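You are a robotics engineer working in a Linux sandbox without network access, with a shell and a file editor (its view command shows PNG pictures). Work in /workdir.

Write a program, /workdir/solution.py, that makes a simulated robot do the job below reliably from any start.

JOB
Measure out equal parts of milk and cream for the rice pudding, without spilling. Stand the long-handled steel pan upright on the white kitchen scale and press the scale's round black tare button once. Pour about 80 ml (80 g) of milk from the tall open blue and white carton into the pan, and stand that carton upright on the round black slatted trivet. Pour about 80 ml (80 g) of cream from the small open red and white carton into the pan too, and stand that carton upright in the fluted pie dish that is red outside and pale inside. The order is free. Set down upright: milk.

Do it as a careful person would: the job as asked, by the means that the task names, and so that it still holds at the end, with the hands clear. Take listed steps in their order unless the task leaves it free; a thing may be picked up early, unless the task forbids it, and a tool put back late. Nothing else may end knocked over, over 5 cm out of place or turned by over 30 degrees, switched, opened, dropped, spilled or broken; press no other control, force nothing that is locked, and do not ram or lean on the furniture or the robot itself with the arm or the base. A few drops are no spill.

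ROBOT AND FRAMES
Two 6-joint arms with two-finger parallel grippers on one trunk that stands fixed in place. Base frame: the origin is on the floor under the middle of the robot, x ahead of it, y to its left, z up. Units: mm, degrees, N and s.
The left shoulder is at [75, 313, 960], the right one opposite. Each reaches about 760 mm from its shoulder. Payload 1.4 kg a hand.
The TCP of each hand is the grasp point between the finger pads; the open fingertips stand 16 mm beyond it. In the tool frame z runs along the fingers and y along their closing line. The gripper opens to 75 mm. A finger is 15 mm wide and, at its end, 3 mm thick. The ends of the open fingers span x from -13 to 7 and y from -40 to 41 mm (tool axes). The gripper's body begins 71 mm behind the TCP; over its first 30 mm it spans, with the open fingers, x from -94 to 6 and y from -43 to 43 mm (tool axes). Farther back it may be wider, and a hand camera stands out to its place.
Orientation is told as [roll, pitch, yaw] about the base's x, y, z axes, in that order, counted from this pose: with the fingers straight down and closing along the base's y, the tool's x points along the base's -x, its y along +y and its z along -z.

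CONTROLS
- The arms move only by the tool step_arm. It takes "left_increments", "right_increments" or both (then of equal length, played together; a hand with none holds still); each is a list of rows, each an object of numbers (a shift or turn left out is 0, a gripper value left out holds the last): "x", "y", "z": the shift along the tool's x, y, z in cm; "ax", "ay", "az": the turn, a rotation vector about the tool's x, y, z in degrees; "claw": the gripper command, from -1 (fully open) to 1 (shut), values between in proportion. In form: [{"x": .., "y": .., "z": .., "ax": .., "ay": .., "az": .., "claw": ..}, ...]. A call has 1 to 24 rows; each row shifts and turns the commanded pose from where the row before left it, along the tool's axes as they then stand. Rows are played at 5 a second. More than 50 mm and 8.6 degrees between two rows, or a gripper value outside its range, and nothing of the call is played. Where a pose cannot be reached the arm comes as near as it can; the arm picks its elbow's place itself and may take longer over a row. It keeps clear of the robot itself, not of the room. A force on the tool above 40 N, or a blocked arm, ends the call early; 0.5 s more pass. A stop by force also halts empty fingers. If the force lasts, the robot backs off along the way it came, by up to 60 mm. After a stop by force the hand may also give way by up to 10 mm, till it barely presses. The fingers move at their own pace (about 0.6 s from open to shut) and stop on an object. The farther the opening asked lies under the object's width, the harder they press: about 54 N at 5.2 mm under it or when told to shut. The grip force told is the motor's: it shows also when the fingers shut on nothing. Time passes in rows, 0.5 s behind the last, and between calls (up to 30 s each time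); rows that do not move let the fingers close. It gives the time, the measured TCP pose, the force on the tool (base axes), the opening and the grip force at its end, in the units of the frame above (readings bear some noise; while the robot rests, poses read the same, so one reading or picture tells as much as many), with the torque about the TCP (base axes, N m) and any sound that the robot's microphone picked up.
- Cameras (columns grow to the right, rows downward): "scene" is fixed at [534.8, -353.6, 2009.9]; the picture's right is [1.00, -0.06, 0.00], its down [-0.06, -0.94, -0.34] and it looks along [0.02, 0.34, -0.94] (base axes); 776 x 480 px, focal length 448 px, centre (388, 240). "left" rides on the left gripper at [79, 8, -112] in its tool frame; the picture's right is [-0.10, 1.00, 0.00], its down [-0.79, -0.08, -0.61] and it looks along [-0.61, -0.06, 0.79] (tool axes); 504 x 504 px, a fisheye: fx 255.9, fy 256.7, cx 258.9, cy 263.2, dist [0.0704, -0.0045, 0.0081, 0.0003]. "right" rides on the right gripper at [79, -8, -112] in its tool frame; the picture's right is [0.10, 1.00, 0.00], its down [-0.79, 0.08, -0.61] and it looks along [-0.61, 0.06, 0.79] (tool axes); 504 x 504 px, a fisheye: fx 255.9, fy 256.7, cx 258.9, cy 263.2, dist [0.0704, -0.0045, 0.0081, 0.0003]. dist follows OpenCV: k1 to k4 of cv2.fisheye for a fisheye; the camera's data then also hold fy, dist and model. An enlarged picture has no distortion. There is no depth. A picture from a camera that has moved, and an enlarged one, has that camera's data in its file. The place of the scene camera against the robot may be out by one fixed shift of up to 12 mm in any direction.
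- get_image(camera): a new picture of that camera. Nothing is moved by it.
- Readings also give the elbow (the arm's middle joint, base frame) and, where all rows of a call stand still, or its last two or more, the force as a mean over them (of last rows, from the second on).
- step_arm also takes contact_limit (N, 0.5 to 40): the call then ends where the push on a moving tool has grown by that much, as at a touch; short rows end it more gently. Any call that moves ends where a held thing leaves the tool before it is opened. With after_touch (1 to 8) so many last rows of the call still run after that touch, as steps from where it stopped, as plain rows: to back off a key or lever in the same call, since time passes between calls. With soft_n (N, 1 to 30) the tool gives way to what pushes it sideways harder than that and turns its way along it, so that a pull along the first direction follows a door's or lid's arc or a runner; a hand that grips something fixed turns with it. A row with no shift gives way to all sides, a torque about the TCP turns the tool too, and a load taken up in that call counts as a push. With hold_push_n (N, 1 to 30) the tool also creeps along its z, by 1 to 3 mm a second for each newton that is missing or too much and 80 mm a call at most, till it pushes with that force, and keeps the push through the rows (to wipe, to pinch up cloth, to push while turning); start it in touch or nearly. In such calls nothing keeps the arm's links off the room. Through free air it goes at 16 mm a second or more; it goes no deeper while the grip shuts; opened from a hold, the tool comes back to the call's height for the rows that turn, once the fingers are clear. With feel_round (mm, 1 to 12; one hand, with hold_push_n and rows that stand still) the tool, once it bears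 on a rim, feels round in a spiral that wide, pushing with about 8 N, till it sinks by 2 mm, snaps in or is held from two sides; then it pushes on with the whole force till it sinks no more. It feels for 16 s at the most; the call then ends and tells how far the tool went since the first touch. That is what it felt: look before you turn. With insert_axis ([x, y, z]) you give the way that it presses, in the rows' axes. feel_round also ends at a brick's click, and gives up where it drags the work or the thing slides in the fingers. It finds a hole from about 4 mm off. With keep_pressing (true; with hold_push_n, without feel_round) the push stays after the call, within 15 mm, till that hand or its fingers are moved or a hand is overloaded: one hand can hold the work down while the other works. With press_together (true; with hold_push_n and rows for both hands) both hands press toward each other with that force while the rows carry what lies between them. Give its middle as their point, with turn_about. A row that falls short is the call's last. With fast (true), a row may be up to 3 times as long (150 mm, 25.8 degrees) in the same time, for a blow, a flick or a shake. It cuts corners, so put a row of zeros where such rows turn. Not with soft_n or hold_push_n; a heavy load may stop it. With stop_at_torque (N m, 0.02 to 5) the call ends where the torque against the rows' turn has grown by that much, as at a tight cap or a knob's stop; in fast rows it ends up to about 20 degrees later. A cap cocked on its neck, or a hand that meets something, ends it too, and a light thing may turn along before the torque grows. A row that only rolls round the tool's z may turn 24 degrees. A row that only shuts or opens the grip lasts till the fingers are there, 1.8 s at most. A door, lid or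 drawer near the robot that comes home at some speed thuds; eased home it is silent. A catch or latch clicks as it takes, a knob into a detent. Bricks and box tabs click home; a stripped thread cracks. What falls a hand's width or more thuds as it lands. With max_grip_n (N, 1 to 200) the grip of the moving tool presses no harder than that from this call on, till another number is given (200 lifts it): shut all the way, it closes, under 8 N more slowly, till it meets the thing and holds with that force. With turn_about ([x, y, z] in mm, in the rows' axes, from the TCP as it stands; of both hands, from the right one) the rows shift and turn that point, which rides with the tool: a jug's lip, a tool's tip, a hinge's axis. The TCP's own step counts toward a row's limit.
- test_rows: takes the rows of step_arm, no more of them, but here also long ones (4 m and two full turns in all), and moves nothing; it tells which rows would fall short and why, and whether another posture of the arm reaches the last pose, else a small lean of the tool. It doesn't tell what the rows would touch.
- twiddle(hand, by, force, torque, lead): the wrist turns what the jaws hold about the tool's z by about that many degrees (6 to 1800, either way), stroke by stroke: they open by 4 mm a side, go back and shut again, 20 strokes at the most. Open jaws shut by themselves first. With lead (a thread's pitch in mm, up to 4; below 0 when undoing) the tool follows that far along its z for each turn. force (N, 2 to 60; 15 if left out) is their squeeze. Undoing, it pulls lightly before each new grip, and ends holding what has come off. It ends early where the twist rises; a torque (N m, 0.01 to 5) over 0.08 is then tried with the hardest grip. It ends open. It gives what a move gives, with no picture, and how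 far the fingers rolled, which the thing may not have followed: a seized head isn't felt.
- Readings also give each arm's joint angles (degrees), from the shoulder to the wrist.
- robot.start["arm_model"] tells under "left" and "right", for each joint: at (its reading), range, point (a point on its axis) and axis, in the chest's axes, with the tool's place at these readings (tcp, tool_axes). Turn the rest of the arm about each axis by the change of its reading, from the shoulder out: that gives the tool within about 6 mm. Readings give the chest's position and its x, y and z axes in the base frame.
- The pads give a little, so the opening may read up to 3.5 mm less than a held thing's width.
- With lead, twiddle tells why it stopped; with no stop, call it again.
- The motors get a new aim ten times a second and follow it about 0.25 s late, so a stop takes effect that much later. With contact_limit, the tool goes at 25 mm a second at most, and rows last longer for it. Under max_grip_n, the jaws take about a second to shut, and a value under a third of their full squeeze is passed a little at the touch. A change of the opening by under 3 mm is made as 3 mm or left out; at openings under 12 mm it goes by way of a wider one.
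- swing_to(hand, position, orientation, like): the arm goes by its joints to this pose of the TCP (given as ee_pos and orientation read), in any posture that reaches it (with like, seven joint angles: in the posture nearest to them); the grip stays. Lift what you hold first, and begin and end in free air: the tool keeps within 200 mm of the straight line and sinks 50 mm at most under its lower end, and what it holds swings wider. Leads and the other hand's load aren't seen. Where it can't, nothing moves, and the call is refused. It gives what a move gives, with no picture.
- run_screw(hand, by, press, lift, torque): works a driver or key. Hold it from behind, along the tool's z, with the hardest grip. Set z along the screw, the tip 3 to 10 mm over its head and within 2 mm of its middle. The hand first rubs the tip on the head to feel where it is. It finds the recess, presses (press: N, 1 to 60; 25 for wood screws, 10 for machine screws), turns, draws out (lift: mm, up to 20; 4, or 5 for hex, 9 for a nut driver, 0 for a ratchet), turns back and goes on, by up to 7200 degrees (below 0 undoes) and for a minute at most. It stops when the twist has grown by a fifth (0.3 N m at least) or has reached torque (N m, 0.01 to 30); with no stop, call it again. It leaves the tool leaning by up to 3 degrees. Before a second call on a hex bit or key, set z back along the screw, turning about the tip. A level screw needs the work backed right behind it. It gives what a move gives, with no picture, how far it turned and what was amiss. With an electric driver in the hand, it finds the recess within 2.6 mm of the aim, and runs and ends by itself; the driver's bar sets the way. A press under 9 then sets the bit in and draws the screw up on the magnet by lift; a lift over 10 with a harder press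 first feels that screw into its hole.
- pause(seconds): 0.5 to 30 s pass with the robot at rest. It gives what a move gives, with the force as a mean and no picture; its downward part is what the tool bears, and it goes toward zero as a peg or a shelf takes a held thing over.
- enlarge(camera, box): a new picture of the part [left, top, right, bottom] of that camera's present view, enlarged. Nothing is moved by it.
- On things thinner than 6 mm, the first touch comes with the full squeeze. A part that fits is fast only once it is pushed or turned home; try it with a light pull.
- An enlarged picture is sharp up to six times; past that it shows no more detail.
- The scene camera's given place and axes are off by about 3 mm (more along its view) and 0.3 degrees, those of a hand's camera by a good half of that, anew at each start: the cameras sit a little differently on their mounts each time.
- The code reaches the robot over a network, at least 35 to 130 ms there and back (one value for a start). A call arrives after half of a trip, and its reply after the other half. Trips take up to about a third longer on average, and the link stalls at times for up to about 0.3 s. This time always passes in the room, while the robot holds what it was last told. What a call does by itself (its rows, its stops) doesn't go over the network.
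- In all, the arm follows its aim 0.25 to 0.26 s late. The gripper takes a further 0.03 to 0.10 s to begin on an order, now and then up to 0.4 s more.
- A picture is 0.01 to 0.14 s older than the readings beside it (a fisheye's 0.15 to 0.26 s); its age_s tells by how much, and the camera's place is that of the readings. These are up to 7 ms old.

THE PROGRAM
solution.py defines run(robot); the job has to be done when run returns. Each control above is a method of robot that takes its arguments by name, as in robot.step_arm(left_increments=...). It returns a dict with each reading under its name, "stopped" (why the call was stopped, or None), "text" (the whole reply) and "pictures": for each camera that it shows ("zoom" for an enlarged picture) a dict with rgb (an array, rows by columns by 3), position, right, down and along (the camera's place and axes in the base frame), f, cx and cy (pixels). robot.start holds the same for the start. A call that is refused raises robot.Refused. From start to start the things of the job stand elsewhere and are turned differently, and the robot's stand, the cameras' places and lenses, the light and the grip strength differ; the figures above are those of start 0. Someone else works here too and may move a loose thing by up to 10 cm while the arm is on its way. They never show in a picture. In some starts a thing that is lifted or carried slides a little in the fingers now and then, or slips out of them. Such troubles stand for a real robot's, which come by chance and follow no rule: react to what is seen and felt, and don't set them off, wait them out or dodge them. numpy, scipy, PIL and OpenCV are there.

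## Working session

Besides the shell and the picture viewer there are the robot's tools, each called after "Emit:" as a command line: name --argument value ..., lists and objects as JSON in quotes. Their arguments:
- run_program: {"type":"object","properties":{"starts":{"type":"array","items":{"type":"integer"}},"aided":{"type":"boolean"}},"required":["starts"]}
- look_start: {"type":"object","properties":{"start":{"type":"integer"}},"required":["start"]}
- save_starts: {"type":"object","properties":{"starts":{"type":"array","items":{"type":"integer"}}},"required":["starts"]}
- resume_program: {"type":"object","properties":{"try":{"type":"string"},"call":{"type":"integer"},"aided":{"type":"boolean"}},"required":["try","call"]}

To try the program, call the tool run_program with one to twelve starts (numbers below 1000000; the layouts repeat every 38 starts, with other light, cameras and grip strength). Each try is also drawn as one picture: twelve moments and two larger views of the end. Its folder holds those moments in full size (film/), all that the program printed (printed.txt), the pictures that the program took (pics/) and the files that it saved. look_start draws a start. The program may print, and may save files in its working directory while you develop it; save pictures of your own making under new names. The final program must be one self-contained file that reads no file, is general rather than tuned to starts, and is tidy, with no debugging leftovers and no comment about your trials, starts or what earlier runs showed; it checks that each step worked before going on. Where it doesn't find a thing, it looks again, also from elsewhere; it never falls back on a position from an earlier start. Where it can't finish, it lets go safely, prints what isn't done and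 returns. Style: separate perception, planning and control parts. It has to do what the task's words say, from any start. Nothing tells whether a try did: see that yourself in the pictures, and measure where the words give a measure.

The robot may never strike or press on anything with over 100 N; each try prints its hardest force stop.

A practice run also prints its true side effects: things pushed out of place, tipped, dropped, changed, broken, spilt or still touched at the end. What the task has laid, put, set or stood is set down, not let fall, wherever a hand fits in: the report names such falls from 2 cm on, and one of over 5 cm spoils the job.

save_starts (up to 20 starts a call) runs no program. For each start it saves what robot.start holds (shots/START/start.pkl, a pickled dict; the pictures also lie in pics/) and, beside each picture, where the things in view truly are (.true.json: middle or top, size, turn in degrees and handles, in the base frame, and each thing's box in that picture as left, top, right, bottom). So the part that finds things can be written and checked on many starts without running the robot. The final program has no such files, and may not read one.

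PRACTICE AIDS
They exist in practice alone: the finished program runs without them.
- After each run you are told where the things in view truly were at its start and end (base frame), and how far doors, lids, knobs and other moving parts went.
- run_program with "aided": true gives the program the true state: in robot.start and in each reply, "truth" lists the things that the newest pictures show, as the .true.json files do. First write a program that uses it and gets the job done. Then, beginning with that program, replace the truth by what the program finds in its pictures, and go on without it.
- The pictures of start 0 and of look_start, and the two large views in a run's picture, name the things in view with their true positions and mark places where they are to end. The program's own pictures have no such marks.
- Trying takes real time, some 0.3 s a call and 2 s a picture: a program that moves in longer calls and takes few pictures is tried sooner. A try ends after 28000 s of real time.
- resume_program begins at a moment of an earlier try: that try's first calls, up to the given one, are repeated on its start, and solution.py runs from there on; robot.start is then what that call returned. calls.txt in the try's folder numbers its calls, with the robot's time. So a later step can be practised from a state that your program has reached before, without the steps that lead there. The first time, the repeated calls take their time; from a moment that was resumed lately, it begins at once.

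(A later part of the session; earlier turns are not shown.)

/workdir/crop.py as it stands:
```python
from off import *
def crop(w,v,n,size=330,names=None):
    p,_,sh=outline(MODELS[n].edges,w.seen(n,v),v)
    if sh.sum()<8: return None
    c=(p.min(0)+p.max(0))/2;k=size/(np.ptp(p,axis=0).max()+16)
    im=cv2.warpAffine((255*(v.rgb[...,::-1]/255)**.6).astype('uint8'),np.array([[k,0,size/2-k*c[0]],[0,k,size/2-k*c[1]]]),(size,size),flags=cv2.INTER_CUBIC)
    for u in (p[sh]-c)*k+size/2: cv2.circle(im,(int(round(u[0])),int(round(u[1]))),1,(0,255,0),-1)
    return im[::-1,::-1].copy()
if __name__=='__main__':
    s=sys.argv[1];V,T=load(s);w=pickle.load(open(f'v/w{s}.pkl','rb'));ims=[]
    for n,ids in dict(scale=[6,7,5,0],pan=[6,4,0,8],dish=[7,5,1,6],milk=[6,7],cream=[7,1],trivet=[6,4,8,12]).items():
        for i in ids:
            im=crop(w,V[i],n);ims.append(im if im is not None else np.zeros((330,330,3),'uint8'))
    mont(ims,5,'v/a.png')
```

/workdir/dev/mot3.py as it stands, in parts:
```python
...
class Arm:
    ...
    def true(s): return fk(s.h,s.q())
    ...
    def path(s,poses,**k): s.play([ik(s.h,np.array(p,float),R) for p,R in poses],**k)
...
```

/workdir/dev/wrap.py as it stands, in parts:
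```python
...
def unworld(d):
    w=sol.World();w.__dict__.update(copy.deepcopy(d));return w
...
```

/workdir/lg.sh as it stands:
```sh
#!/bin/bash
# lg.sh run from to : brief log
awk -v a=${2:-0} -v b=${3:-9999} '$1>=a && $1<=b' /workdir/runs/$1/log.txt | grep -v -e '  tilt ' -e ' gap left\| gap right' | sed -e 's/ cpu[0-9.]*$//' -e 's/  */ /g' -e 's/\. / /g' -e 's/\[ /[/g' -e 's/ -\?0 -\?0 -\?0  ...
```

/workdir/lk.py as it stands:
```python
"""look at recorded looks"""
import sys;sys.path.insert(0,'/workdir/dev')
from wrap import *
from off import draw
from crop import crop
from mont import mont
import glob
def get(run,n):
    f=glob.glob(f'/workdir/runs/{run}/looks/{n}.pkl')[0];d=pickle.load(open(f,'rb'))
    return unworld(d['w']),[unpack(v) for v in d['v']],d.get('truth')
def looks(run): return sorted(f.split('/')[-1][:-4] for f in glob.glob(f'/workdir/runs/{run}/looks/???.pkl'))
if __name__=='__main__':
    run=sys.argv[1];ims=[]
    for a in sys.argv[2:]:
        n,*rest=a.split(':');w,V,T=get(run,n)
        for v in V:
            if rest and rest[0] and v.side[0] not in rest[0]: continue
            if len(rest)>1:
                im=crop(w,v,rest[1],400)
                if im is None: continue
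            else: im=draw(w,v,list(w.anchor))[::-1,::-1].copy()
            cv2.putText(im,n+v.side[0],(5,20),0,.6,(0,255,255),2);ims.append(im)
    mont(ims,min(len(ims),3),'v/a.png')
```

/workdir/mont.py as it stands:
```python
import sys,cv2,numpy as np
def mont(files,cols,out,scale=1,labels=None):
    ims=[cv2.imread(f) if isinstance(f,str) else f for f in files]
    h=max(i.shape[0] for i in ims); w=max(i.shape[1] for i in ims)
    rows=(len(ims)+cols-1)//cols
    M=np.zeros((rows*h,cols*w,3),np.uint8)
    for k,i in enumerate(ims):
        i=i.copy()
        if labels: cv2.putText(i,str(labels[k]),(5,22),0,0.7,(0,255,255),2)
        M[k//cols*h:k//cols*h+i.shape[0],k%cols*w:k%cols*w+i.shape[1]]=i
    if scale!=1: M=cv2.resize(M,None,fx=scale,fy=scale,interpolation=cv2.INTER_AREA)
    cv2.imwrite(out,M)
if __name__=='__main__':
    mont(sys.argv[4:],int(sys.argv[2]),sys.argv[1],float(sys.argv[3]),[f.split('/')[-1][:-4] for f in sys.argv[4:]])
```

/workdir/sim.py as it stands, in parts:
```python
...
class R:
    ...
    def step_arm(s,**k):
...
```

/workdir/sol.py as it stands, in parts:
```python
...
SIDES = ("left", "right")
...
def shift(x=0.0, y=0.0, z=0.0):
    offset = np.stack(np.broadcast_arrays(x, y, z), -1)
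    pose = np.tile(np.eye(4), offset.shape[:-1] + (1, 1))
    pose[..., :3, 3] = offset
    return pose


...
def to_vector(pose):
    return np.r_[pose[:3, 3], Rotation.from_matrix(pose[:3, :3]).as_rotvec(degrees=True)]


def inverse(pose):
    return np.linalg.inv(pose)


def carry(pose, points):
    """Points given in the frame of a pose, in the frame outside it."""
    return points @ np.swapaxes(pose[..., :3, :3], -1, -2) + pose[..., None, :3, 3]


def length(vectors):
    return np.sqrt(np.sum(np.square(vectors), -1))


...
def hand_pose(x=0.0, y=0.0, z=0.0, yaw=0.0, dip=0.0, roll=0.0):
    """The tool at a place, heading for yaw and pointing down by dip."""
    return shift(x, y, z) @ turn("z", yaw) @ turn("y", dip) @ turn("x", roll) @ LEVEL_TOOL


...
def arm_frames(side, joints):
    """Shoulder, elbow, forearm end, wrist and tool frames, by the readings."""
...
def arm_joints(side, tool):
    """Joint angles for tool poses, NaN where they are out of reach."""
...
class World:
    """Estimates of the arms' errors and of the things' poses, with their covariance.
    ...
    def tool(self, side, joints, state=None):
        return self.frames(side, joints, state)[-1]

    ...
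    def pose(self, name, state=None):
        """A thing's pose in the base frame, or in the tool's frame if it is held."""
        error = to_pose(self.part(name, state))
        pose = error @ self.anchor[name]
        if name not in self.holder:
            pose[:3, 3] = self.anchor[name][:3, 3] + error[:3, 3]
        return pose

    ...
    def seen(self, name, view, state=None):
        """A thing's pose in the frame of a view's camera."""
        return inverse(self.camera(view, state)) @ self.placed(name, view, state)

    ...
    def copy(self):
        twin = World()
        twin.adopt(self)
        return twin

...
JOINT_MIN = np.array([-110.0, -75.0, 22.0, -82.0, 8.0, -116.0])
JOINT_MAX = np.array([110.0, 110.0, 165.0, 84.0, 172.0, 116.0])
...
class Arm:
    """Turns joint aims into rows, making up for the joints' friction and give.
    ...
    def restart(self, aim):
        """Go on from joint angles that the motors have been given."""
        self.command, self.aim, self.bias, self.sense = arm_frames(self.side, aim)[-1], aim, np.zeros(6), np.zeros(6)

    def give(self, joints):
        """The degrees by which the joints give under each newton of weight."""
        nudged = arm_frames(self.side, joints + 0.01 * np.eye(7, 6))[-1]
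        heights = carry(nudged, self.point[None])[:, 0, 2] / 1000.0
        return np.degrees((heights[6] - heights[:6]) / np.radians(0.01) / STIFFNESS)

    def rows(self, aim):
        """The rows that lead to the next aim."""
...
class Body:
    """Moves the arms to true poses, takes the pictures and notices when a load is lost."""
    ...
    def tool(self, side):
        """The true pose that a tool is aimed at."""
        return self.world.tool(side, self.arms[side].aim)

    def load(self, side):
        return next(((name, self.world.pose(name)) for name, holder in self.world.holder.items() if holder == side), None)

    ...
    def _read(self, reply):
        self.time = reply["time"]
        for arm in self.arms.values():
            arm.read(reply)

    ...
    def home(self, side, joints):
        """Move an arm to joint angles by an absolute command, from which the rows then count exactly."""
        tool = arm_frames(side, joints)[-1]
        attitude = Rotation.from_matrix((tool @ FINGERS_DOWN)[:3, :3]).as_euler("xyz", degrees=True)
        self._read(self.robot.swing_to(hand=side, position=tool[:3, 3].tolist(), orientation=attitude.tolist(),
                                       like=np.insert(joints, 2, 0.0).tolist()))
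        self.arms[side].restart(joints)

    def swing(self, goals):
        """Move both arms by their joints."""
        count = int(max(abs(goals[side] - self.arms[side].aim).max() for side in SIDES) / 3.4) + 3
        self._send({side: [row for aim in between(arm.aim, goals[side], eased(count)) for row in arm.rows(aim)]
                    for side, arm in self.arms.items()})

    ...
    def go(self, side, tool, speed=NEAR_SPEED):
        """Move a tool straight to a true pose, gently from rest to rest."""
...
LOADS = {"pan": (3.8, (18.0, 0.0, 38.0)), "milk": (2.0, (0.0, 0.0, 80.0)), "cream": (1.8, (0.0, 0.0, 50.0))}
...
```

```bash
cd /workdir
W=200 ./lg.sh 019_start30 375 490; W=200 ./lg.sh 019_start30 665 730
```

```text
377 408.9 look PRI 0:100 dis 47:84 mil 14:14 sca 120:104 pan 179:94 tri 18:54 Ddis[1.9 2.5 -0 -0 -0 -0.1] Dsca[1.8 2.1 0.1 0 0 -0.6] Dpan[1.6 2 -0] Dl[1.2 1.1 -0.3] Dr[-0.1 -1.4 -4.6] held[708 -155 98
379 410.6 weigh 84
381 411.8 weigh 84
383 412.8 weigh 84
385 413.7 weigh 84
387 414.8 weigh 145
388 414.8 weigh 100
390 416.0 weigh 84
391 416.0 weigh 84
391 416.0 !!! Setback the scale's display cannot be read
394 424.7 POUR cream [96 15 52.] 109.0
394 424.7 route left (511 133 1173|-60 30 0) (444 157 1220|-48 30 -0)
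398 427.9 look PRI 0:100 dis 87:90 mil 26:103 sca 95:106 pan 151:109 tri 0:0 Ddis[2.1 -1.3 0 -0 0 -0.4] Dr[0.6 1.4 4.5] held[705 -154 938|111 l2.1] F1.4 gap53.0 true tilt 2
399 427.9 weigh 84
399 427.9 route right (709 -155 1051|21 11 -0) (710 -157 1047|21 12 0)
403 430.9 look PRI 0:100 dis 86:93 mil 27:102 sca 98:108 pan 149:114 tri 0:0 held[712 -155 951|111 l0.6] F1.4 gap53.0 true tilt 1
406 438.4 trim right off [-0.8 1.4 -24.3] bias [-0 0.3 1.6 -0.2 -0.2 0.1] F1.4
410 440.6 look PRI 0:100 dis 40:69/74/61 mil 7:0 sca 105:83 pan 147:69/76/30/33/20 tri 15:23 Dr[-0.2 -0.3 -3.1] held[709 -152 971|122 l49.1] F1.4 gap53.0 true tilt 50
412 443.3 weigh 84
412 443.3 !!! Setback a pose is out of the right arm's reach
412 443.3 !!! Setback a pose is out of the right arm's reach
412 443.3 PARK left
412 443.3 route left (444 157 1221|-48 30 -0) (314 259 1194|-9 47 2)
416 447.4 look PRI 0:100 dis 46:80 mil 49:87 sca 81:96 pan 134:80/79/46 tri 51:98 Dmil[5.8 -11.1 0.2 -0 -0 0.2] Dsca[1.3 2.3 -0.1 -0 0 -0.9] Dpan[2.5 -1.3 -0.3 -0.1 0 -0.2] Dtri[4.3 3.7 0.1 -0 0 0.1] 
416 447.4 LEAVE cream counter [531 -180 900|120 l0.0]
416 447.4 route right (702 -85 1061|7 20 -50) (693 -95 1061|9 20 -50) (528 -182 1040|30 12 0)
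423 456.7 look PRI 0:100 dis 52:70/75/76/44 mil 58:93 sca 89:69/72/46 pan 150:41/36/19/29/28/36/29 tri 54:81 Dsca[-0.2 -2.1 0 0 0 0.2] held[701 -167 998|122 l48.6] F1.4 gap53.0 true tilt 49
427 465.8 look PRI 0:100 dis 108:52/53/52 mil 95:94 sca 99:75/76/56/37 pan 73:100 tri 62:73/71/45/46 Dmil[-0.6 0.1 0 0 -0 -2.3] Dpan[2.7 3.4 0 0 -0 0.6] held[522 -181 930|120 l2.3] F1.4 gap53.0 true t
430 471.3 trim right off [0 -1.3 3.3] bias [-0 -0.5 0.6 -0.1 0.1 -0 ] F1.9
433 472.4 look PRI 0:100 dis 106:58/56/58/58 mil 96:90 sca 99:75/74/42 pan 76:96 tri 62:71/72/40/22/37/28/21 held[531 -181 923|120 l0.6] F1.9 gap53.0 true tilt 2
436 479.2 bear right off [-2.1 -2.1 -0.5] F-0.3
442 486.1 look dis 99:65/66/65 mil 90:97 cre 93:82 sca 100:77/77/64 pan 79:96 tri 59:73/74/45/33/25/29/33 Dcre[-1.9 -3.5 0 0 -0 -2.1] Dtri[-1.1 -1.8 -0.1 0 0 -0.1]
442 486.1 TAKE cream
442 486.1 grip 20.2 right (0 4 100|-90 7 0)
442 486.1 PARK left
442 486.1 route right (461 -220 1007|29 12 -0) (446 -227 1012|27 7 0)
446 490.9 look dis 81:100 mil 90:100 cre 93:95 sca 99:85 pan 81:92 tri 59:95 Dr[0.1 0.4 2.3]
449 495.6 trim right off [-0.2 0.1 1 ] bias [-0.2 -0.5 0 -0.1 -0.4 -0 ] F0.0
452 496.6 look dis 79:104 mil 93:99 cre 93:100 sca 102:83 pan 81:97 tri 61:98 
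455 500.3 trim right off [0.4 0.6 1.8] bias [-0.2 -0.5 -0.1 0.1 -0.3 -0 ] F0.0
458 501.4 look dis 78:106 mil 93:97 cre 93:98 sca 99:86 pan 78:98 tri 61:96 
465 510.0 bear right off [0.5 -1.2 2.2] F1.8
469 515.2 trim right off [-0 -0.8 -4.8] bias [0 0.3 0.3 -0 -0.1 0.1] F2.3
472 516.3 look PRI 0:100 dis 102:107 mil 100:98 sca 110:94 pan 78:104 tri 64:87 Dsca[-2.6 -0.6 -0.1 -0 -0 -0.3] Dr[0.4 -0.4 1.5] held[535 -180 940|117 l0.4] F2.3 gap53.2 true tilt 1
472 516.3 POUR cream [300 165 52.] 109.0
472 516.3 route left (314 257 1194|-10 46 2) (444 154 1220|-48 30 -0)
480 526.0 !!! Lost trivet
480 526.0 look PRI 0:100 dis 114:111 mil 59:98 sca 138:103 pan 105:121 tri 31:62/113/106/111/37 PRI 0:100 dis 114:110 mil 59:93 sca 138:99 pan 108:115 tri 31:63/119/116/72 Ddis[-2 -2.6 0.1 -0 0 -0.2] 
480 526.0 FIND trivet
483 528.1 look PRI 0:100 dis 114:110 mil 59:95 sca 138:101 pan 108:113 tri 28:121 Dtri[1.4 3.2 0] held[534 -180 940|117 l0.5] F2.3 gap53.2 true tilt 1
483 528.1 route left (443 153 1218|-48 30 -0) (602 388 1079|-12 42 -0)
487 532.1 look PRI 0:100 dis 101:111 mil 161:100 sca 130:99 pan 99:106 tri 78:61/66/42/42/28/24/21 held[533 -179 939|117 l0.5] F2.3 gap53.0 true tilt 1
665 726.2 trim right off [-0.3 0.5 1.4] bias [-0.1 -0.3 0.7 0.2 -0.2 -0.1] F1.3
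668 727.3 look PRI 0:100 dis 0:0 mil 94:103 sca 50:99 pan 68:86 tri 47:83 Dmil[-1.8 -1.6 0 0 -0 -0.1] Dtri[5.5 0.9 -0] held[632 118 953|105 l0.2] F1.3 gap52.8 true tilt 1
668 727.3 LEAVE cream dish [767 -297 908|77 l0.0]
668 727.3 route right (630 118 1050|15 7 0) (544 20 1064|24 7 0) (604 -112 1049|6 7 0) (674 -225 1076|-7 7 0) (765 -296 1068|-13 7 0)
672 734.8 look PRI 0:100 dis 35:87 mil 77:102 sca 60:88 pan 142:108 tri 32:99 Ddis[-1.5 8.3 -0.1 -0 0 0.1] Dpan[0.7 -2.2 0.1 -0 -0 0.2] Dr[1 0.4 1.4] held[547 20 966|114 l0.4] F1.3 gap52.8 true tilt 1
676 739.4 look PRI 0:100 dis 95:107 mil 29:112 sca 98:101 pan 128:112 tri 6:109 Ddis[-2.2 3.1 0 0 -0.1 -0 ] Dr[-0.7 1.4 -0.6] held[605 -110 952|96 l0.2] F1.3 gap52.8 true tilt 1
680 743.7 look PRI 0:100 dis 81:97 mil 0:0 sca 90:107 pan 113:108 tri 0:0 held[674 -224 982|82 l0.3] F1.3 gap52.8 true tilt 1
681 748.4 STOPPED stopped in row 15 (right hand): the arm was blocked; the commanded pose is now the measured one time: 748.4
681 748.4 !!! Setback a move was stopped: stopped in row 15 (right hand): the arm was blocked; the commanded pose is now the measured one
681 748.4 LEAVE cream dish [763 -287 908|78 l0.0]
681 748.4 route right (761 -295 1065|-13 9 -1) (761 -286 1068|-12 7 0)
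685 750.7 look PRI 0:100 dis 89:100 mil 0:0 sca 82:107 pan 85:124 tri 0:0 Dr[-0 -0 -3.2] held[762 -289 962|77 l0.6] F1.3 gap52.8 true tilt 2
688 755.2 trim right off [-0.5 -0.9 -13 ] bias [0 -0.1 0.3 0 0 0.1] F1.0
691 756.3 look PRI 0:100 dis 135:95 mil 0:0 sca 82:107 pan 85:120 tri 0:0 Dr[-0 0.3 1.5] held[761 -286 917|77 l1.1] F1.0 gap52.8 true tilt 2
694 761.5 bear right off [0.7 -3.4 1 ] F-0.3
700 768.3 look dis 120:61/61/52/62/53 mil 0:0 cre 59:71/89/93 sca 82:107 pan 85:126 tri 0:0 Dcre[3.7 0.7 -0 -0 -0 -8.1]
700 768.3 PARK left
700 768.3 route left (447 150 1218|-48 30 0) (316 256 1193|-10 47 2)
705 774.7 look dis 108:61/60/61 mil 41:115 cre 53:89 sca 54:100 pan 59:98 tri 32:33/74/41/48/36 
705 774.7 PARK right
705 774.7 route right (689 -273 1012|-13 6 1) (306 -258 1206|8 42 -1)
709 780.1 look dis 99:101 mil 42:108 cre 51:84 sca 113:97 pan 143:105 tri 32:27/65/33/37 Ddis[-1.8 -1.2 -0 -0 -0 -0.2] Dmil[-1.4 1.4 -0 0 0 0.2] Dsca[-1.5 -1.5 0.1 -0 -0 0.3] Dr[0.9 -1.2 0.3]
717 791.6 !!! Lost trivet
717 791.6 look dis 81:108 mil 86:100 cre 41:56/63/64/33/56/31 sca 112:96 pan 118:102 tri 55:43/96/55/35/46/49 dis 81:108 mil 86:104 cre 41:62/58/28/64/60/33 sca 113:97 pan 118:105 tri 55:48/94/47/35/3
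717 791.6 FIND trivet
720 794.3 look dis 81:108 mil 86:98 cre 41:52/59/59/32/62/30 sca 114:95 pan 118:104 tri 57:105 Dtri[-1.9 -1.9 0]
720 794.3 route left (316 256 1194|-10 46 2) (648 338 1048|0 42 0)
724 799.2 look dis 79:107 mil 109:107 cre 45:55/66/67/44/65 sca 132:98 pan 134:107 tri 71:96 
728 804.5 look dis 49:109 mil 108:111 cre 23:73/67/73/71 sca 80:99 pan 112:94 tri 88:78/104/35/25/30/18 Dcre[2.5 0.9 -0 -0 0 1.3] Dtri[-7.6 -7.4 0.1] Dl[-0.6 -0.3 1.5]
728 804.5 route left (647 337 1050|0 42 -0) (621 219 1078|-1 42 -0)
```

```bash
cd /workdir; cat devsol.py; cat > dev/blk.py <<'E'
import sys;sys.path.insert(0,'/workdir')
from sol import *
np.set_printoptions(precision=1,suppress=True,linewidth=200)
def run(robot):
    f=open('log.txt','w')
    def log(*a): print(*a,file=f,flush=True)
    w=World();b=Body(robot,w);h='right';A=b.arms[h]
    def raw(rows):
        r=robot.step_arm(right_increments=rows);b._read(r);return r
    b.swing({s:arm_joints(s,shift(z=max(0.0,1050-a.reading[2,3]))@a.reading).clip(JOINT_MIN,JOINT_MAX) for s,a in b.arms.items()})
    A.claw=1.0
    for name,P,way in (('level far',(470,-150,0,45),'z'),('steep',(400,-200,0,65),'z'),('pitchonly',(470,-150,0,45),'j4'),('j2',(470,-150,0,45),'j2')):
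        T=hand_pose(P[0],P[1],1020,P[2],P[3]);b.home(h,arm_joints(h,T))
        T=hand_pose(P[0],P[1],935,P[2],P[3]);b.go(h,T)
        q0=A.aim.copy()
        for k in range(1,26):
            q=arm_joints(h,shift(z=-5*k)@T) if way=='z' else q0+k*np.array([0,0,0,1.2,0,0]) if way=='j4' else q0+k*np.array([0,.7,0,0,0,0])
            r=raw(A.rows(q)+[{}]*4)
            d=to_vector(inverse(A.reading)@A.command)
            log(name,k,'z%.0f'%A.reading[2,3],'d %.1f a %.1f'%(length(d[:3]),length(d[3:])),arm_joints(h,A.command)-A.joints,np.array(r['right_wrist_force']),r['stopped'])
            if r['stopped']: log(r['text'][:900]);break
        A.restart(A.joints);A.claw=1.0
        b.go(h,shift(z=70)@b.tool(h))
E
cat > solution.py <<'E'
import sys;sys.path.insert(0,'/workdir/dev')
from blk import run
E
python - <<'E'
import json,glob
for s in (13,):
    for f in glob.glob(f'/workdir/shots/{s}/**/*scene.true.json',recursive=True):
        d=json.load(open(f));d=d if isinstance(d,list) else d.get('things',d)
        for t in d: print(t['name'],t.get('middle') or t.get('top'),t.get('size'))
E
```

```text
import sys; sys.path.insert(0,'/workdir/dev')
import wrap
def run(robot): wrap.run(robot)
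milk pan None [288.0, 145.0, 98.0]
kitchen scale pan [588.0, -20.0, 918.0] [146.0, 140.0]
kitchen scale tare button None None
milk carton None [69.0, 69.0, 233.0]
trivet None [180.0, 180.0, 18.0]
heavy cream carton None [57.0, 57.0, 133.0]
pie dish None [252.0, 254.0, 45.0]
lid None [27.0, 27.0, 11.0]
dish cupboard drawer None None
salt shaker None [38.0, 38.0, 70.0]
kitchen scale None [170.0, 220.0, 18.0]
cinnamon sugar jar None [87.0, 87.0, 163.0]
left pantry cupboard door None None
slow cooker dial None None
mixing bowl None [244.0, 240.0, 149.0]
mesh strainer None [409.0, 208.0, 85.0]
```

```bash
cd /workdir; grep -h -A3 survey runs/01[5-9]_start*/log.txt | grep dish | cut -c1-420 | sed 's/ l[0-9.]*\]/]/g; s/\]\[[^]]*\]/]/g' | head -30; ls -d runs/01[5-9]_start*| tr '\n' ' '
```

```text
 32  35.0   scale[559 -23 900|-1] dish[727 -269 900|-0] milk[625 142 900|55] cream[524 -386 900|5]
 31  34.6   scale[565 -20 900|-0] dish[691 -294 900|-0] milk[612 172 900|73] cream[433 -201 900|18] pan[477 251 900|87] trivet[613 330 900|0]
 31  36.9   scale[569 38 900|0] dish[672 -195 900|0] milk[629 234 900|72] cream[421 -223 900|73] pan[477 309 900|89] trivet[613 389 900|0]
 31  34.5   scale[560 -13 900|0] dish[741 -284 900|-0] milk[603 127 900|89] cream[381 -200 901|51] pan[469 257 900|88] trivet[604 338 900|0]
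 31  34.9   scale[659 -17 900|-0] dish[821 -304 900|-0] milk[729 156 900|78] cream[565 -172 900|72] pan[570 254 900|86] trivet[709 333 900|0]
 31  33.4   scale[512 -21 900|-0] dish[628 -314 900|-0] milk[493 179 900|8] cream[404 -226 900|65] pan[353 252 900|88] trivet[561 330 900|0]
 31  32.5   scale[512 -76 900|-1] dish[681 -339 900|-0] milk[568 67 900|19] cream[383 -247 900|18] pan[424 197 900|87] trivet[560 276 900|0]
 31  35.6   dish[810 -300 900|-0] milk[729 181 900|-3] cream[536 -206 900|51] pan[600 247 900|87] trivet[735 326 900|0]
 31  33.7   scale[520 -15 900|0] dish[695 -292 900|-0] milk[594 168 900|12] cream[338 -187 900|13] pan[428 254 900|88] trivet[565 336 900|0]
 31  34.9   dish[729 -463 900|-0] milk[616 -64 900|12] cream[454 -391 900|76] pan[474 51 900|86] trivet[612 131 900|0]
 31  35.1   scale[666 -21 900|180] dish[735 -309 900|-0] milk[626 126 900|21] cream[521 -182 900|7] pan[525 290 900|86] trivet[718 329 900|-0]
 31  34.8   scale[570 -21 900|-0] dish[746 -280 900|-0] milk[648 139 900|8] cream[472 -341 900|86] pan[482 250 900|88] trivet[618 331 900|0]
 32  36.7   dish[711 -378 899|0] milk[601 76 900|60] cream[441 -337 900|73] scale[547 -121 900|-0] pan[460 150 900|87] trivet[592 228 900|-0]
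 31  33.4   dish[626 -314 900|0] milk[490 179 900|8] cream[402 -225 900|64] scale[509 -20 900|-0] pan[350 252 900|87] trivet[556 329 900|0]
 32  35.4   dish[728 -270 900|0] milk[625 139 900|55] cream[526 -386 900|4] scale[560 -26 900|-0] pan[474 245 900|86] trivet[605 323 900|0]
 31  37.0   dish[671 -194 900|-0] milk[627 234 900|71] cream[420 -223 900|73] scale[568 39 900|0] pan[475 308 900|89] trivet[609 388 900|0]
 31  36.2   dish[809 -296 900|0] milk[725 184 900|87] cream[535 -204 900|52] scale[686 -22 900|-0] pan[597 249 900|87] trivet[729 329 900|-0]
 31  36.4   dish[716 -270 900|-0] milk[623 154 900|64] cream[486 -359 900|21] scale[567 -15 900|0] pan[478 256 900|88] trivet[611 337 900|-0]
 32  36.5   dish[738 -292 900|-0] milk[555 127 900|12] cream[447 -184 900|73] scale[567 -15 900|0] pan[477 255 900|88] trivet[610 336 900|-0]
 31  36.6   dish[713 -271 900|-0] milk[623 159 900|85] cream[510 -222 900|3] scale[569 -11 900|1] pan[476 259 900|88] trivet[610 341 900|-0]
 31  34.6   dish[750 -302 900|-0] milk[660 162 900|0] cream[501 -329 900|20] scale[574 -21 900|-0] pan[485 249 900|87] trivet[620 329 900|-0]
 31  34.4   dish[684 -287 900|-0] milk[628 131 900|53] cream[479 -366 900|16] scale[559 -19 900|0] pan[470 251 900|87] trivet[603 331 900|0]
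 34  38.1   dish[745 -292 900|-0] milk[616 166 900|24] cream[507 -264 900|22] scale[566 -22 900|-0] pan[478 248 900|87] trivet[613 328 900|0]
 31  34.0   dish[648 -320 900|-0] milk[575 116 900|63] cream[439 -249 900|52] scale[507 -70 900|0] pan[418 199 900|88] trivet[551 280 900|-0]
 31  36.5   dish[715 -354 900|-0] milk[604 82 900|21] cream[523 -314 900|88] scale[554 -120 900|-0] pan[464 150 900|85] trivet[598 230 900|-0]
 31  35.3   dish[734 -306 900|-0] milk[625 128 900|22] cream[520 -180 900|7] scale[665 -18 900|-0] pan[524 292 900|85] trivet[712 331 900|0]
runs/015_start0 runs/015_start1 runs/015_start16 runs/015_start17 runs/015_start25 runs/015_start27 runs/015_start3 runs/015_start30 runs/015_start36 runs/015_start4 runs/015_start7 runs/015_start9 runs/016_start27 runs/017_start27 runs/018_start0 runs/018_start10 runs/018_start11 runs/018_start12 runs/018_start16 runs/018_start2 runs/018_start27 runs/018_start30 runs/018_start5 runs/018_start6 runs/018_start7 runs/018_start8 runs/019_start0 runs/019_start16 runs/019_start30 runs/019_start40 runs/019_start43 runs/019_start44 runs/019_start46 runs/019_start48 runs/019_start50 runs/019_start52 runs/019_start53 runs/019_start7 
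```

```bash
cd /workdir; sed -i 's/(470,-150,0,45)/(470,-210,0,45)/g' dev/blk.py
```

```text
(no output)
```

Emit:
run_program --starts '[0]' --aided true

```text
start 0: the program ran to its end; ended at 144 s after 86 calls; force stops 3, the hardest at 42 N; side effects: none; picture: runs/020_start0/film.png
truly, at the start (base frame, mm): milk pan middle [488.0, 326.0, 949.0], turned 90.0 degrees; kitchen scale pan top [588.0, -20.0, 918.0], turned -90.0 degrees; kitchen scale tare button middle [484.0, -75.0, 919.0], slid to -0.0 (shut 0.0, open 2.0); milk carton middle [633.0, 146.0, 1016.0], turned -35.0 degrees; trivet middle [616.0, 330.0, 909.0], turned -90.0 degrees; heavy cream carton middle [537.0, -383.0, 966.0], turned 95.0 degrees; pie dish middle [739.0, -264.0, 922.0], turned -93.0 degrees; lid middle [450.0, 650.0, 905.0], turned -90.0 degrees; lid middle [450.0, 750.0, 905.0], turned -90.0 degrees; dish cupboard drawer middle [596.0, -276.0, 779.0], slid to -0.0 (shut 0.0, open 465.0); salt shaker middle [666.0, 606.0, 935.0], turned -90.0 degrees; cinnamon sugar jar middle [694.0, 470.0, 981.0], turned -90.0 degrees; kitchen scale middle [570.0, -20.0, 909.0], turned -90.0 degrees; left pantry cupboard door middle [401.0, 648.0, 510.0], turned to 0.0 degrees (shut 0.0, open 108.0); slow cooker dial middle [703.0, 350.0, 943.0], turned to 0.0 degrees (shut 0.0, open 180.0); mixing bowl middle [711.0, 726.0, 974.0], turned -90.0 degrees
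truly, at the end (base frame, mm): milk pan middle [488.0, 326.0, 949.0], turned 90.0 degrees; kitchen scale pan top [588.0, -20.0, 918.0], turned -90.0 degrees; kitchen scale tare button middle [484.0, -75.0, 919.0], slid to -0.0 (shut 0.0, open 2.0); milk carton middle [633.0, 146.0, 1016.0], turned -35.0 degrees; trivet middle [616.0, 330.0, 909.0], turned -90.0 degrees; heavy cream carton middle [537.0, -383.0, 966.0], turned 95.0 degrees; pie dish middle [739.0, -264.0, 922.0], turned -93.0 degrees; lid middle [450.0, 650.0, 905.0], turned -90.0 degrees; lid middle [450.0, 750.0, 905.0], turned -90.0 degrees; kitchen scale middle [570.0, -20.0, 909.0], turned -90.0 degrees; dish cupboard drawer middle [596.0, -276.0, 779.0], slid to -0.0 (shut 0.0, open 465.0); salt shaker middle [666.0, 606.0, 935.0], turned -90.0 degrees; cinnamon sugar jar middle [694.0, 470.0, 981.0], turned -90.0 degrees; mesh strainer middle [670.0, 759.0, 1018.0], turned -38.0 degrees; mixing bowl middle [711.0, 726.0, 974.0], turned -90.0 degrees; slow cooker dial middle [703.0, 350.0, 943.0], turned to 0.0 degrees (shut 0.0, open 180.0)
truly, parts that move: kitchen scale tare button slides from 0 (shut) to 2 (open) mm: -0 at the start, -0 to -0 on the way, -0 at the end; dish cupboard drawer slides from 0 (shut) to 465 (open) mm: -0 at the start, -0 to -0 on the way, -0 at the end; left pantry cupboard door turns from 0 (shut) to 108 (open) degrees: 0 at the start, 0 to 0 on the way, 0 at the end; slow cooker dial turns from 0 (shut) to 180 (open) degrees: 0 at the start, 0 to 0 on the way, 0 at the end
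```

```bash
cd /workdir; cut -c1-200 runs/020_start0/log.txt | awk 'NR%2==0 || !/None$/' | head -120
```

```text
level far 2 z923 d 5.3 a 0.5 [ 0.   0.8  0.1 -0.4  0.   0.1] [ 0.  -0.6  2.5] None
level far 4 z915 d 7.9 a 0.9 [-0.1  0.9  0.3 -0.5  0.   0.1] [-0.1 -0.3  5. ] None
level far 6 z914 d 17.2 a 1.6 [ 0.   2.   1.1 -1.4 -0.2  0.1] [-3.7 -0.3  9. ] None
level far 8 z914 d 26.9 a 3.0 [-0.2  3.1  1.3 -1.4 -0.7  0.1] [-6.  -1.1 12.8] None
level far 10 z913 d 36.8 a 4.7 [-0.3  4.   1.4 -0.8 -1.   0.3] [-9.3 -0.9 14.7] None
level far 12 z915 d 49.8 a 6.9 [-0.6  5.1  1.8 -0.2 -1.9  0.3] [-0.5  0.1  0.8] stopped in row 3 (right hand): the force on the tool passed its limit at 40 N (the readings are from after the stop); th
time: 26.2
left_ee_pos: [386.5, 601.7, 1052.6]
left_orientation: [13.6, -16.7, -1.6]
left_wrist_force: [0.8, 0.2, -0.5]
left_mean force: [0.51, -0.66, -2.0]
left_ft_torque: [0.01, -0.09, -0.03]
left_finger_gap: 75.0
left_grasp_force: 0.1
left_joint angles: [-39.3, 31.6, 0.0, 47.8, 79.2, 89.7, -38.9]
left_elbow: [182.1, 400.0, 1185.1]
right_ee_pos: [482.3, -207.6, 915.0]
right_orientation: [0.3, -51.0, -0.8]
right_wrist_force: [-0.5, 0.1, 0.8]
right_mean force: [-13.59, -1.56, 20.26]
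right_ft_torque: [-0.01, -0.03, -0.03]
right_finger_gap: 0.0
right_grasp_force: 0.1
right_joint angles: [16.1, 7.7, 0.0, 124.4, -1.9, 102.8, 10.8]
right_elbow: [112.8, -284.9, 1221.9]
right joints allow a turn about the tool's z of: [110.0, -130.0]
chest position: [0.0, 0.1, 959.9]
chest axes: [[1.0, 0.0, 0.0], [0.0, 1.0, 0.0], [0.0, 0.0, 1.0]]
stops so far: 1, the hardest at 40 N
stopped in row 3 (right hand
steep 2 z923 d 4.5 a 0.4 [ 0.1  0.6  0.2 -0.5 -0.1  0. ] [-0.3 -1.5  1.6] None
steep 4 z916 d 8.0 a 0.5 [ 0.2  0.6  1.1 -1.2 -0.   0. ] [1.3 0.1 5.2] None
steep 6 z916 d 17.4 a 0.8 [ 0.2  1.4  2.3 -2.9 -0.1  0.1] [ 0.5  1.  11. ] None
steep 8 z915 d 27.0 a 1.7 [ 0.3  2.9  2.7 -3.9 -0.1  0.2] [-3.7 -0.6 16.1] None
steep 10 z915 d 36.2 a 2.4 [ 0.4  4.4  3.1 -5.  -0.   0.4] [-6.3 -0.5 21.3] None
steep 12 z911 d 42.6 a 2.5 [ 0.2  5.1  3.8 -6.4 -0.1  0.4] [-7.5 -0.8 25.6] None
steep 14 z910 d 51.6 a 3.0 [ 0.1  6.5  4.4 -7.9 -0.5  0.4] [-10.8  -2.   31.9] None
steep 16 z916 d 67.6 a 3.0 [ -0.3   8.8   5.6 -11.7  -1.3   0.5] [-1.1  0.3  5. ] stopped in row 3 (right hand): the force on the tool passed its limit at 42 N (the readings are from after the stop); 
time: 57.7
left_ee_pos: [385.9, 601.0, 1052.3]
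left_orientation: [13.4, -16.5, -1.6]
left_wrist_force: [-0.5, 1.1, -0.1]
left_mean force: [0.74, -0.62, 0.36]
left_ft_torque: [-0.01, 0.02, 0.01]
left_finger_gap: 75.0
left_grasp_force: 0.0
left_joint angles: [-39.3, 31.6, 0.0, 47.8, 79.4, 89.7, -38.9]
left_elbow: [183.0, 400.0, 1184.9]
right_ee_pos: [394.8, -204.4, 916.1]
right_orientation: [-0.9, -27.1, 0.6]
right_wrist_force: [-1.1, 0.3, 5.0]
right_mean force: [-15.62, -1.51, 36.69]
right_ft_torque: [-0.09, 0.07, -0.06]
right_finger_gap: 0.0
right_grasp_force: 0.1
right_joint angles: [18.2, 4.3, 0.0, 116.2, 33.7, 98.8, 15.8]
right_elbow: [97.9, -288.1, 1223.1]
right joints allow a turn about the tool's z of: [100.0, -140.0]
chest position: [0.1, -0.0, 959.7]
chest axes: [[1.0, 0.0001, 0.0001], [-0.0001, 1.0, 0.0], [-0.0001, 0.0, 1.0]]
stops so far: 2, the hardest at 42 N
stopped in row 3
pitchonly 2 z924 d 4.7 a 1.2 [-0.2  0.5 -0.3  0.9  0.  -0.1] [-0.5  0.5  2. ] None
pitchonly 4 z918 d 2.9 a 0.8 [-0.2  0.3 -0.3  0.8  0.   0. ] [-0.1  0.5  1.3] None
pitchonly 6 z916 d 8.6 a 2.3 [-0.3  0.3 -0.3  2.1  0.   0. ] [-1.5 -0.4 -0.4] None
pitchonly 8 z916 d 15.8 a 3.6 [-0.2  0.3  0.2  3.   0.   0. ] [0.1 0.3 0.1] None
pitchonly 10 z916 d 23.3 a 5.1 [-0.1  0.3  0.6  4.1  0.  -0.1] [0.2 0.2 0.9] None
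pitchonly 12 z916 d 31.9 a 7.1 [-0.1  0.3  0.7  6.  -0.1 -0.1] [3.2 0.6 1.5] None
pitchonly 14 z915 d 37.9 a 8.3 [-0.3  0.4  1.   6.7 -0.2 -0.2] [2.7 1.2 1.6] None
pitchonly 16 z915 d 42.5 a 9.0 [-0.2  0.5  1.5  7.  -0.2 -0.3] [2.8 0.7 2.4] None
pitchonly 18 z915 d 47.4 a 10.3 [-0.2  0.6  1.7  7.7 -0.3 -0.4] [3.3 1.2 3.6] None
pitchonly 20 z914 d 52.8 a 11.7 [-0.4  0.9  1.8  8.8 -0.5 -0.6] [3.3 1.3 3.1] None
pitchonly 22 z915 d 57.2 a 12.6 [-0.3  1.1  2.   9.4 -0.4 -0.6] [5.4 1.  4. ] None
pitchonly 24 z914 d 61.7 a 13.8 [-0.3  1.3  2.1 10.2 -0.5 -0.5] [5.9 1.2 5.3] None
j2 1 z928 d 5.9 a 0.6 [-0.1  0.5  0.5 -0.5 -0.1 -0.1] [-0.2  0.5  2.1] None
j2 3 z918 d 5.7 a 0.8 [-0.1  0.6  0.1 -0.1 -0.1 -0.1] [ 1.  -0.2  1. ] None
j2 5 z915 d 11.8 a 1.8 [-0.1  1.7 -0.1  0.1 -0.1 -0.1] [-4.6  0.7  3.4] None
j2 7 z914 d 21.2 a 2.7 [-0.2  2.7  0.5 -0.6 -0.2 -0.1] [-8.2 -1.5  7.6] None
j2 9 z914 d 30.5 a 3.5 [-0.2  3.7  1.1 -1.3 -0.2  0. ] [-10.9  -2.1  12.2] None
j2 11 z913 d 39.5 a 4.6 [-0.4  4.8  1.5 -1.8 -0.8  0.1] [-13.4  -1.2  16.3] None
j2 13 z912 d 48.4 a 5.5 [-0.4  5.8  1.9 -2.2 -0.8  0.2] [-13.5  -2.5  19.7] None
j2 15 z908 d 54.2 a 6.2 [-0.4  6.6  2.1 -2.5 -0.8  0.3] [-15.   -0.3  23.8] None
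j2 17 z908 d 63.2 a 7.5 [-0.9  7.7  2.3 -2.6 -1.8  0.5] [-18.3  -1.7  26.9] None
j2 19 z907 d 72.5 a 8.4 [-1.   8.7  2.9 -3.3 -1.9  0.5] [-21.8  -2.1  30.9] None
j2 20 z915 d 84.9 a 9.4 [-1.2 10.3  3.6 -4.8 -2.6  0.6] [-1.   1.   3.6] stopped in row 2 (right hand): the force on the tool passed its limit at 40 N (the readings are from after the stop); the comma
time: 141.2
left_ee_pos: [385.7, 600.8, 1052.1]
left_orientation: [13.4, -16.5, -1.6]
left_wrist_force: [-2.3, -1.6, -2.3]
left_ft_torque: [0.04, -0.01, -0.02]
left_finger_gap: 75.0
left_grasp_force: 0.1
left_joint angles: [-39.3, 31.6, 0.0, 47.9, 79.4, 89.7, -38.9]
left_elbow: [183.0, 400.0, 1184.9]
right_ee_pos: [466.8, -210.2, 915.1]
right_orientation: [-5.1, -39.9, 3.4]
right_wrist_force: [-1.0, 1.0, 3.6]
right_ft_torque: [-0.09, 0.1, -0.03]
right_finger_gap: 0.0
right_grasp_force: 0.0
right_joint angles: [16.7, 10.3, 0.0, 114.6, 16.9, 103.5, 10.5]
right_elbow: [125.1, -281.0, 1219.9]
right joints allow a turn about the tool's z of: [110.0, -130.0]
chest position: [0.1, -0.0, 959.9]
chest axes: [[1.0, 0.0, 0.0001], [0.0, 1.0, 0.0], [-0.0001, 0.0, 1.0]]
stops so far: 3, the hardest at 42 N
stopped in row 2 (right hand): the force on the tool passed its limit at 40 N (the readings are 
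```

```bash
cd /workdir; cat > dev/blk.py <<'E'
import sys;sys.path.insert(0,'/workdir')
from sol import *
np.set_printoptions(precision=1,suppress=True,linewidth=200)
def run(robot):
    f=open('log.txt','w')
    def log(*a): print(*a,file=f,flush=True)
    w=World();b=Body(robot,w);h='left';A=b.arms[h]
    def raw(rows):
        r=robot.step_arm(left_increments=rows);b._read(r);return r
    b.swing({s:arm_joints(s,shift(z=max(0.0,1050-a.reading[2,3]))@a.reading).clip(JOINT_MIN,JOINT_MAX) for s,a in b.arms.items()})
    A.claw=1.0
    T=hand_pose(380,110,1060,-30,65);b.home(h,arm_joints(h,T))
    T=hand_pose(380,110,930,-30,65);b.go(h,T,100)
    for k in range(1,18):
        q=arm_joints(h,shift(z=-5*k)@T)
        r=raw(A.rows(q)+[{}])
        d=to_vector(inverse(A.reading)@A.command)
        log(k,'z%.0f'%A.reading[2,3],'d %.1f a %.1f'%(length(d[:3]),length(d[3:])),A.joints,arm_joints(h,A.command)-A.joints,np.array(r['left_wrist_force']),r['stopped'])
        if r['stopped']: log(r['text'][-300:]);break
E
cat > f3.py <<'E'
from lk import *
import re
rows=[]
for run in sorted(glob.glob('runs/01[5-9]_start*')):
    R=run[5:]
    for f in sorted(glob.glob(run+'/looks/???.pkl'))[7:]:
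        d=pickle.load(open(f,'rb'));w=unworld(d['w'])
        if not len(w.anchor): continue
        for h in SIDES:
            q=d['v'][0]['joints'][h];T=w.tool(h,q);e=arm_joints(h,T)-q
            load=[n for n,s in w.holder.items() if s==h]
            A=Arm.__new__(Arm);A.side=h;A.point=np.zeros(3);F=0
            if load: n=load[0];F=LOADS[n][0];A.point=carry(w.pose(n),np.array([LOADS[n][1]]))[0]
            g=F*A.give(q);C=arm_frames(h,q-g)[-1];dv=to_vector(inverse(C)@T)
            rows.append((np.nan_to_num(abs(e+g),nan=99).max(),R,f[-7:-4],h,load,e+g,length(dv[:3]),length(dv[3:]),q[2]))
for key in (0,6,7):
    print('by',key);seen={}
    for r in sorted(rows,key=lambda r:-r[key]):
        k=(r[1],r[3],str(r[4]))
        if k in seen: continue
        seen[k]=1;print(' %.1f'%r[0],*r[1:6],'%.0fmm %.1fdeg q3 %.0f'%r[6:])
        if len(seen)>13: break
E
python f3.py
```

```text
numpy/linalg/_linalg.py:2431: RuntimeWarning: invalid value encountered in det
  r = _umath_linalg.det(a, signature=signature)
Traceback (most recent call last):
  File "/workdir/f3.py", line 14, in <module>
    g=F*A.give(q);C=arm_frames(h,q-g)[-1];dv=to_vector(inverse(C)@T)
                                             ~~~~~~~~~^^^^^^^^^^^^^^
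  File "/workdir/sol.py", line 80, in to_vector
    return np.r_[pose[:3, 3], Rotation.from_matrix(pose[:3, :3]).as_rotvec(degrees=True)]
                              ~~~~~~~~~~~~~~~~~~~~^^^^^^^^^^^^^^
  File "scipy/spatial/transform/_rotation.pyx", line 1159, in scipy.spatial.transform._rotation.Rotation.from_matrix
numpy.linalg.LinAlgError: SVD did not converge
```

Emit:
run_program --starts '[0]' --aided true

```text
start 0: the program ran to its end; ended at 21 s after 17 calls; force stops 1, the hardest at 42 N; side effects: none; picture: runs/021_start0/film.png
truly, at the start (base frame, mm): milk pan middle [488.0, 326.0, 949.0], turned 90.0 degrees; kitchen scale pan top [588.0, -20.0, 918.0], turned -90.0 degrees; kitchen scale tare button middle [484.0, -75.0, 919.0], slid to -0.0 (shut 0.0, open 2.0); milk carton middle [633.0, 146.0, 1016.0], turned -35.0 degrees; trivet middle [616.0, 330.0, 909.0], turned -90.0 degrees; heavy cream carton middle [537.0, -383.0, 966.0], turned 95.0 degrees; pie dish middle [739.0, -264.0, 922.0], turned -93.0 degrees; lid middle [450.0, 650.0, 905.0], turned -90.0 degrees; lid middle [450.0, 750.0, 905.0], turned -90.0 degrees; dish cupboard drawer middle [596.0, -276.0, 779.0], slid to -0.0 (shut 0.0, open 465.0); salt shaker middle [666.0, 606.0, 935.0], turned -90.0 degrees; cinnamon sugar jar middle [694.0, 470.0, 981.0], turned -90.0 degrees; kitchen scale middle [570.0, -20.0, 909.0], turned -90.0 degrees; left pantry cupboard door middle [401.0, 648.0, 510.0], turned to 0.0 degrees (shut 0.0, open 108.0); slow cooker dial middle [703.0, 350.0, 943.0], turned to 0.0 degrees (shut 0.0, open 180.0); mixing bowl middle [711.0, 726.0, 974.0], turned -90.0 degrees
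truly, at the end (base frame, mm): milk pan middle [488.0, 326.0, 949.0], turned 90.0 degrees; kitchen scale pan top [588.0, -20.0, 918.0], turned -90.0 degrees; kitchen scale tare button middle [484.0, -75.0, 919.0], slid to -0.0 (shut 0.0, open 2.0); milk carton middle [633.0, 146.0, 1016.0], turned -35.0 degrees; trivet middle [616.0, 330.0, 909.0], turned -90.0 degrees; heavy cream carton middle [537.0, -383.0, 966.0], turned 95.0 degrees; pie dish middle [739.0, -264.0, 922.0], turned -93.0 degrees; kitchen scale middle [570.0, -20.0, 909.0], turned -90.0 degrees; dish cupboard drawer middle [596.0, -276.0, 779.0], slid to -0.0 (shut 0.0, open 465.0); slow cooker dial middle [703.0, 350.0, 943.0], turned to 0.0 degrees (shut 0.0, open 180.0); right pantry cupboard door middle [401.0, 198.0, 510.0], turned to 0.0 degrees (shut 0.0, open 108.0)
truly, parts that move: kitchen scale tare button slides from 0 (shut) to 2 (open) mm: -0 at the start, -0 to -0 on the way, -0 at the end; dish cupboard drawer slides from 0 (shut) to 465 (open) mm: -0 at the start, -0 to -0 on the way, -0 at the end; left pantry cupboard door turns from 0 (shut) to 108 (open) degrees: 0 at the start, 0 to 0 on the way, 0 at the end; slow cooker dial turns from 0 (shut) to 180 (open) degrees: 0 at the start, 0 to 0 on the way, 0 at the end; right pantry cupboard door turns from 0 (shut) to 108 (open) degrees: 0 at the start, 0 to 0 on the way, 0 at the end
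```

```bash
cd /workdir; cut -c1-260 runs/021_start0/log.txt; sed -i "s/q=d\['v'\]\[0\]\['joints'\]\[h\];/q=d['v'][0]['joints'][h]\n            if not np.isfinite(w.mean).all(): continue\n            /" f3.py; python f3.py
```

```text
1 z930 d 12.1 a 0.7 [ 31.    9.5 106.5  39.2  90.5   1. ] [-0.2  1.1  1.4 -1.8 -0.2 -0.3] [ 2.3 -2.1  8.1] None
2 z930 d 16.7 a 0.9 [ 30.9   9.3 106.8  38.8  90.5   1. ] [-0.1  1.5  2.  -2.5 -0.2 -0.3] [ 2.3 -1.3  9.7] None
3 z930 d 21.5 a 1.5 [ 31.    8.8 107.7  37.9  90.5   1. ] [-0.2  2.3  1.9 -2.7 -0.2 -0.3] [-1.2 -0.1 12.4] None
4 z929 d 25.8 a 1.7 [ 30.9   8.6 108.1  37.5  90.5   1. ] [-0.1  2.8  2.3 -3.4 -0.2 -0.3] [-0.9  0.2 16. ] None
5 z929 d 30.5 a 2.0 [ 30.9   8.4 108.5  37.   90.5   1. ] [-0.1  3.3  2.7 -4.1 -0.2 -0.3] [-2.8  0.4 17.1] None
6 z928 d 35.1 a 2.3 [ 30.9   8.2 108.9  36.5  90.5   1. ] [-0.1  3.9  3.1 -4.7 -0.2 -0.3] [-4.7  2.1 20.3] None
7 z928 d 39.8 a 2.7 [ 30.9   7.8 109.6  35.8  90.5   1.1] [-0.1  4.6  3.2 -5.1 -0.2 -0.4] [-4.8  2.  23.2] None
8 z928 d 44.4 a 3.0 [ 30.9   7.6 109.9  35.4  90.5   1.1] [-0.1  5.2  3.6 -5.8 -0.2 -0.4] [-6.5  3.  23.9] None
9 z927 d 48.4 a 3.1 [ 30.9   7.5 110.3  34.9  90.5   1.1] [-0.1  5.7  3.9 -6.5 -0.2 -0.4] [-6.8  2.4 25.1] None
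10 z924 d 50.3 a 3.1 [ 31.    7.6 110.9  34.3  90.5   1.1] [-0.2  6.1  4.  -7.  -0.2 -0.4] [-6.4  4.2 27.6] None
11 z923 d 54.8 a 3.5 [ 30.9   7.3 111.5  33.7  90.5   1.1] [-0.1  6.8  4.1 -7.5 -0.2 -0.4] [-8.8  4.1 30.6] None
12 z921 d 58.1 a 3.3 [ 30.9   7.3 111.8  33.5  90.4   1.1] [-0.1  7.3  4.4 -8.4 -0.1 -0.4] [-10.2   5.5  33.9] None
13 z920 d 62.1 a 3.3 [ 30.9   7.3 112.1  33.3  90.4   1.1] [-0.1  7.8  4.8 -9.4 -0.1 -0.4] [-10.9   5.4  36.5] None
14 z931 d 77.8 a 2.8 [ 30.9   6.  110.9  36.3  91.2   1. ] [ -0.1   9.6   6.6 -13.5  -0.9  -0.3] [-0.8 -0.7  7.3] stopped in row 2 (left hand): the force on the tool passed its limit at 42 N (the readings are from after the stop); the commanded pose is now the
st position: [-0.0, -0.2, 960.0]
chest axes: [[1.0, 0.0, 0.0001], [0.0, 1.0, 0.0], [-0.0001, 0.0, 1.0]]
stops so far: 1, the hardest at 42 N
stopped in row 2 (left hand): the force on the tool passed its limit at 42 N (the readings are from after the stop); the commanded pose is now the measured one
numpy/linalg/_linalg.py:2431: RuntimeWarning: invalid value encountered in det
  r = _umath_linalg.det(a, signature=signature)
Traceback (most recent call last):
  File "/workdir/f3.py", line 16, in <module>
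    g=F*A.give(q);C=arm_frames(h,q-g)[-1];dv=to_vector(inverse(C)@T)
                                             ~~~~~~~~~^^^^^^^^^^^^^^
  File "/workdir/sol.py", line 80, in to_vector
    return np.r_[pose[:3, 3], Rotation.from_matrix(pose[:3, :3]).as_rotvec(degrees=True)]
                              ~~~~~~~~~~~~~~~~~~~~^^^^^^^^^^^^^^
  File "scipy/spatial/transform/_rotation.pyx", line 1159, in scipy.spatial.transform._rotation.Rotation.from_matrix
numpy.linalg.LinAlgError: SVD did not converge
```

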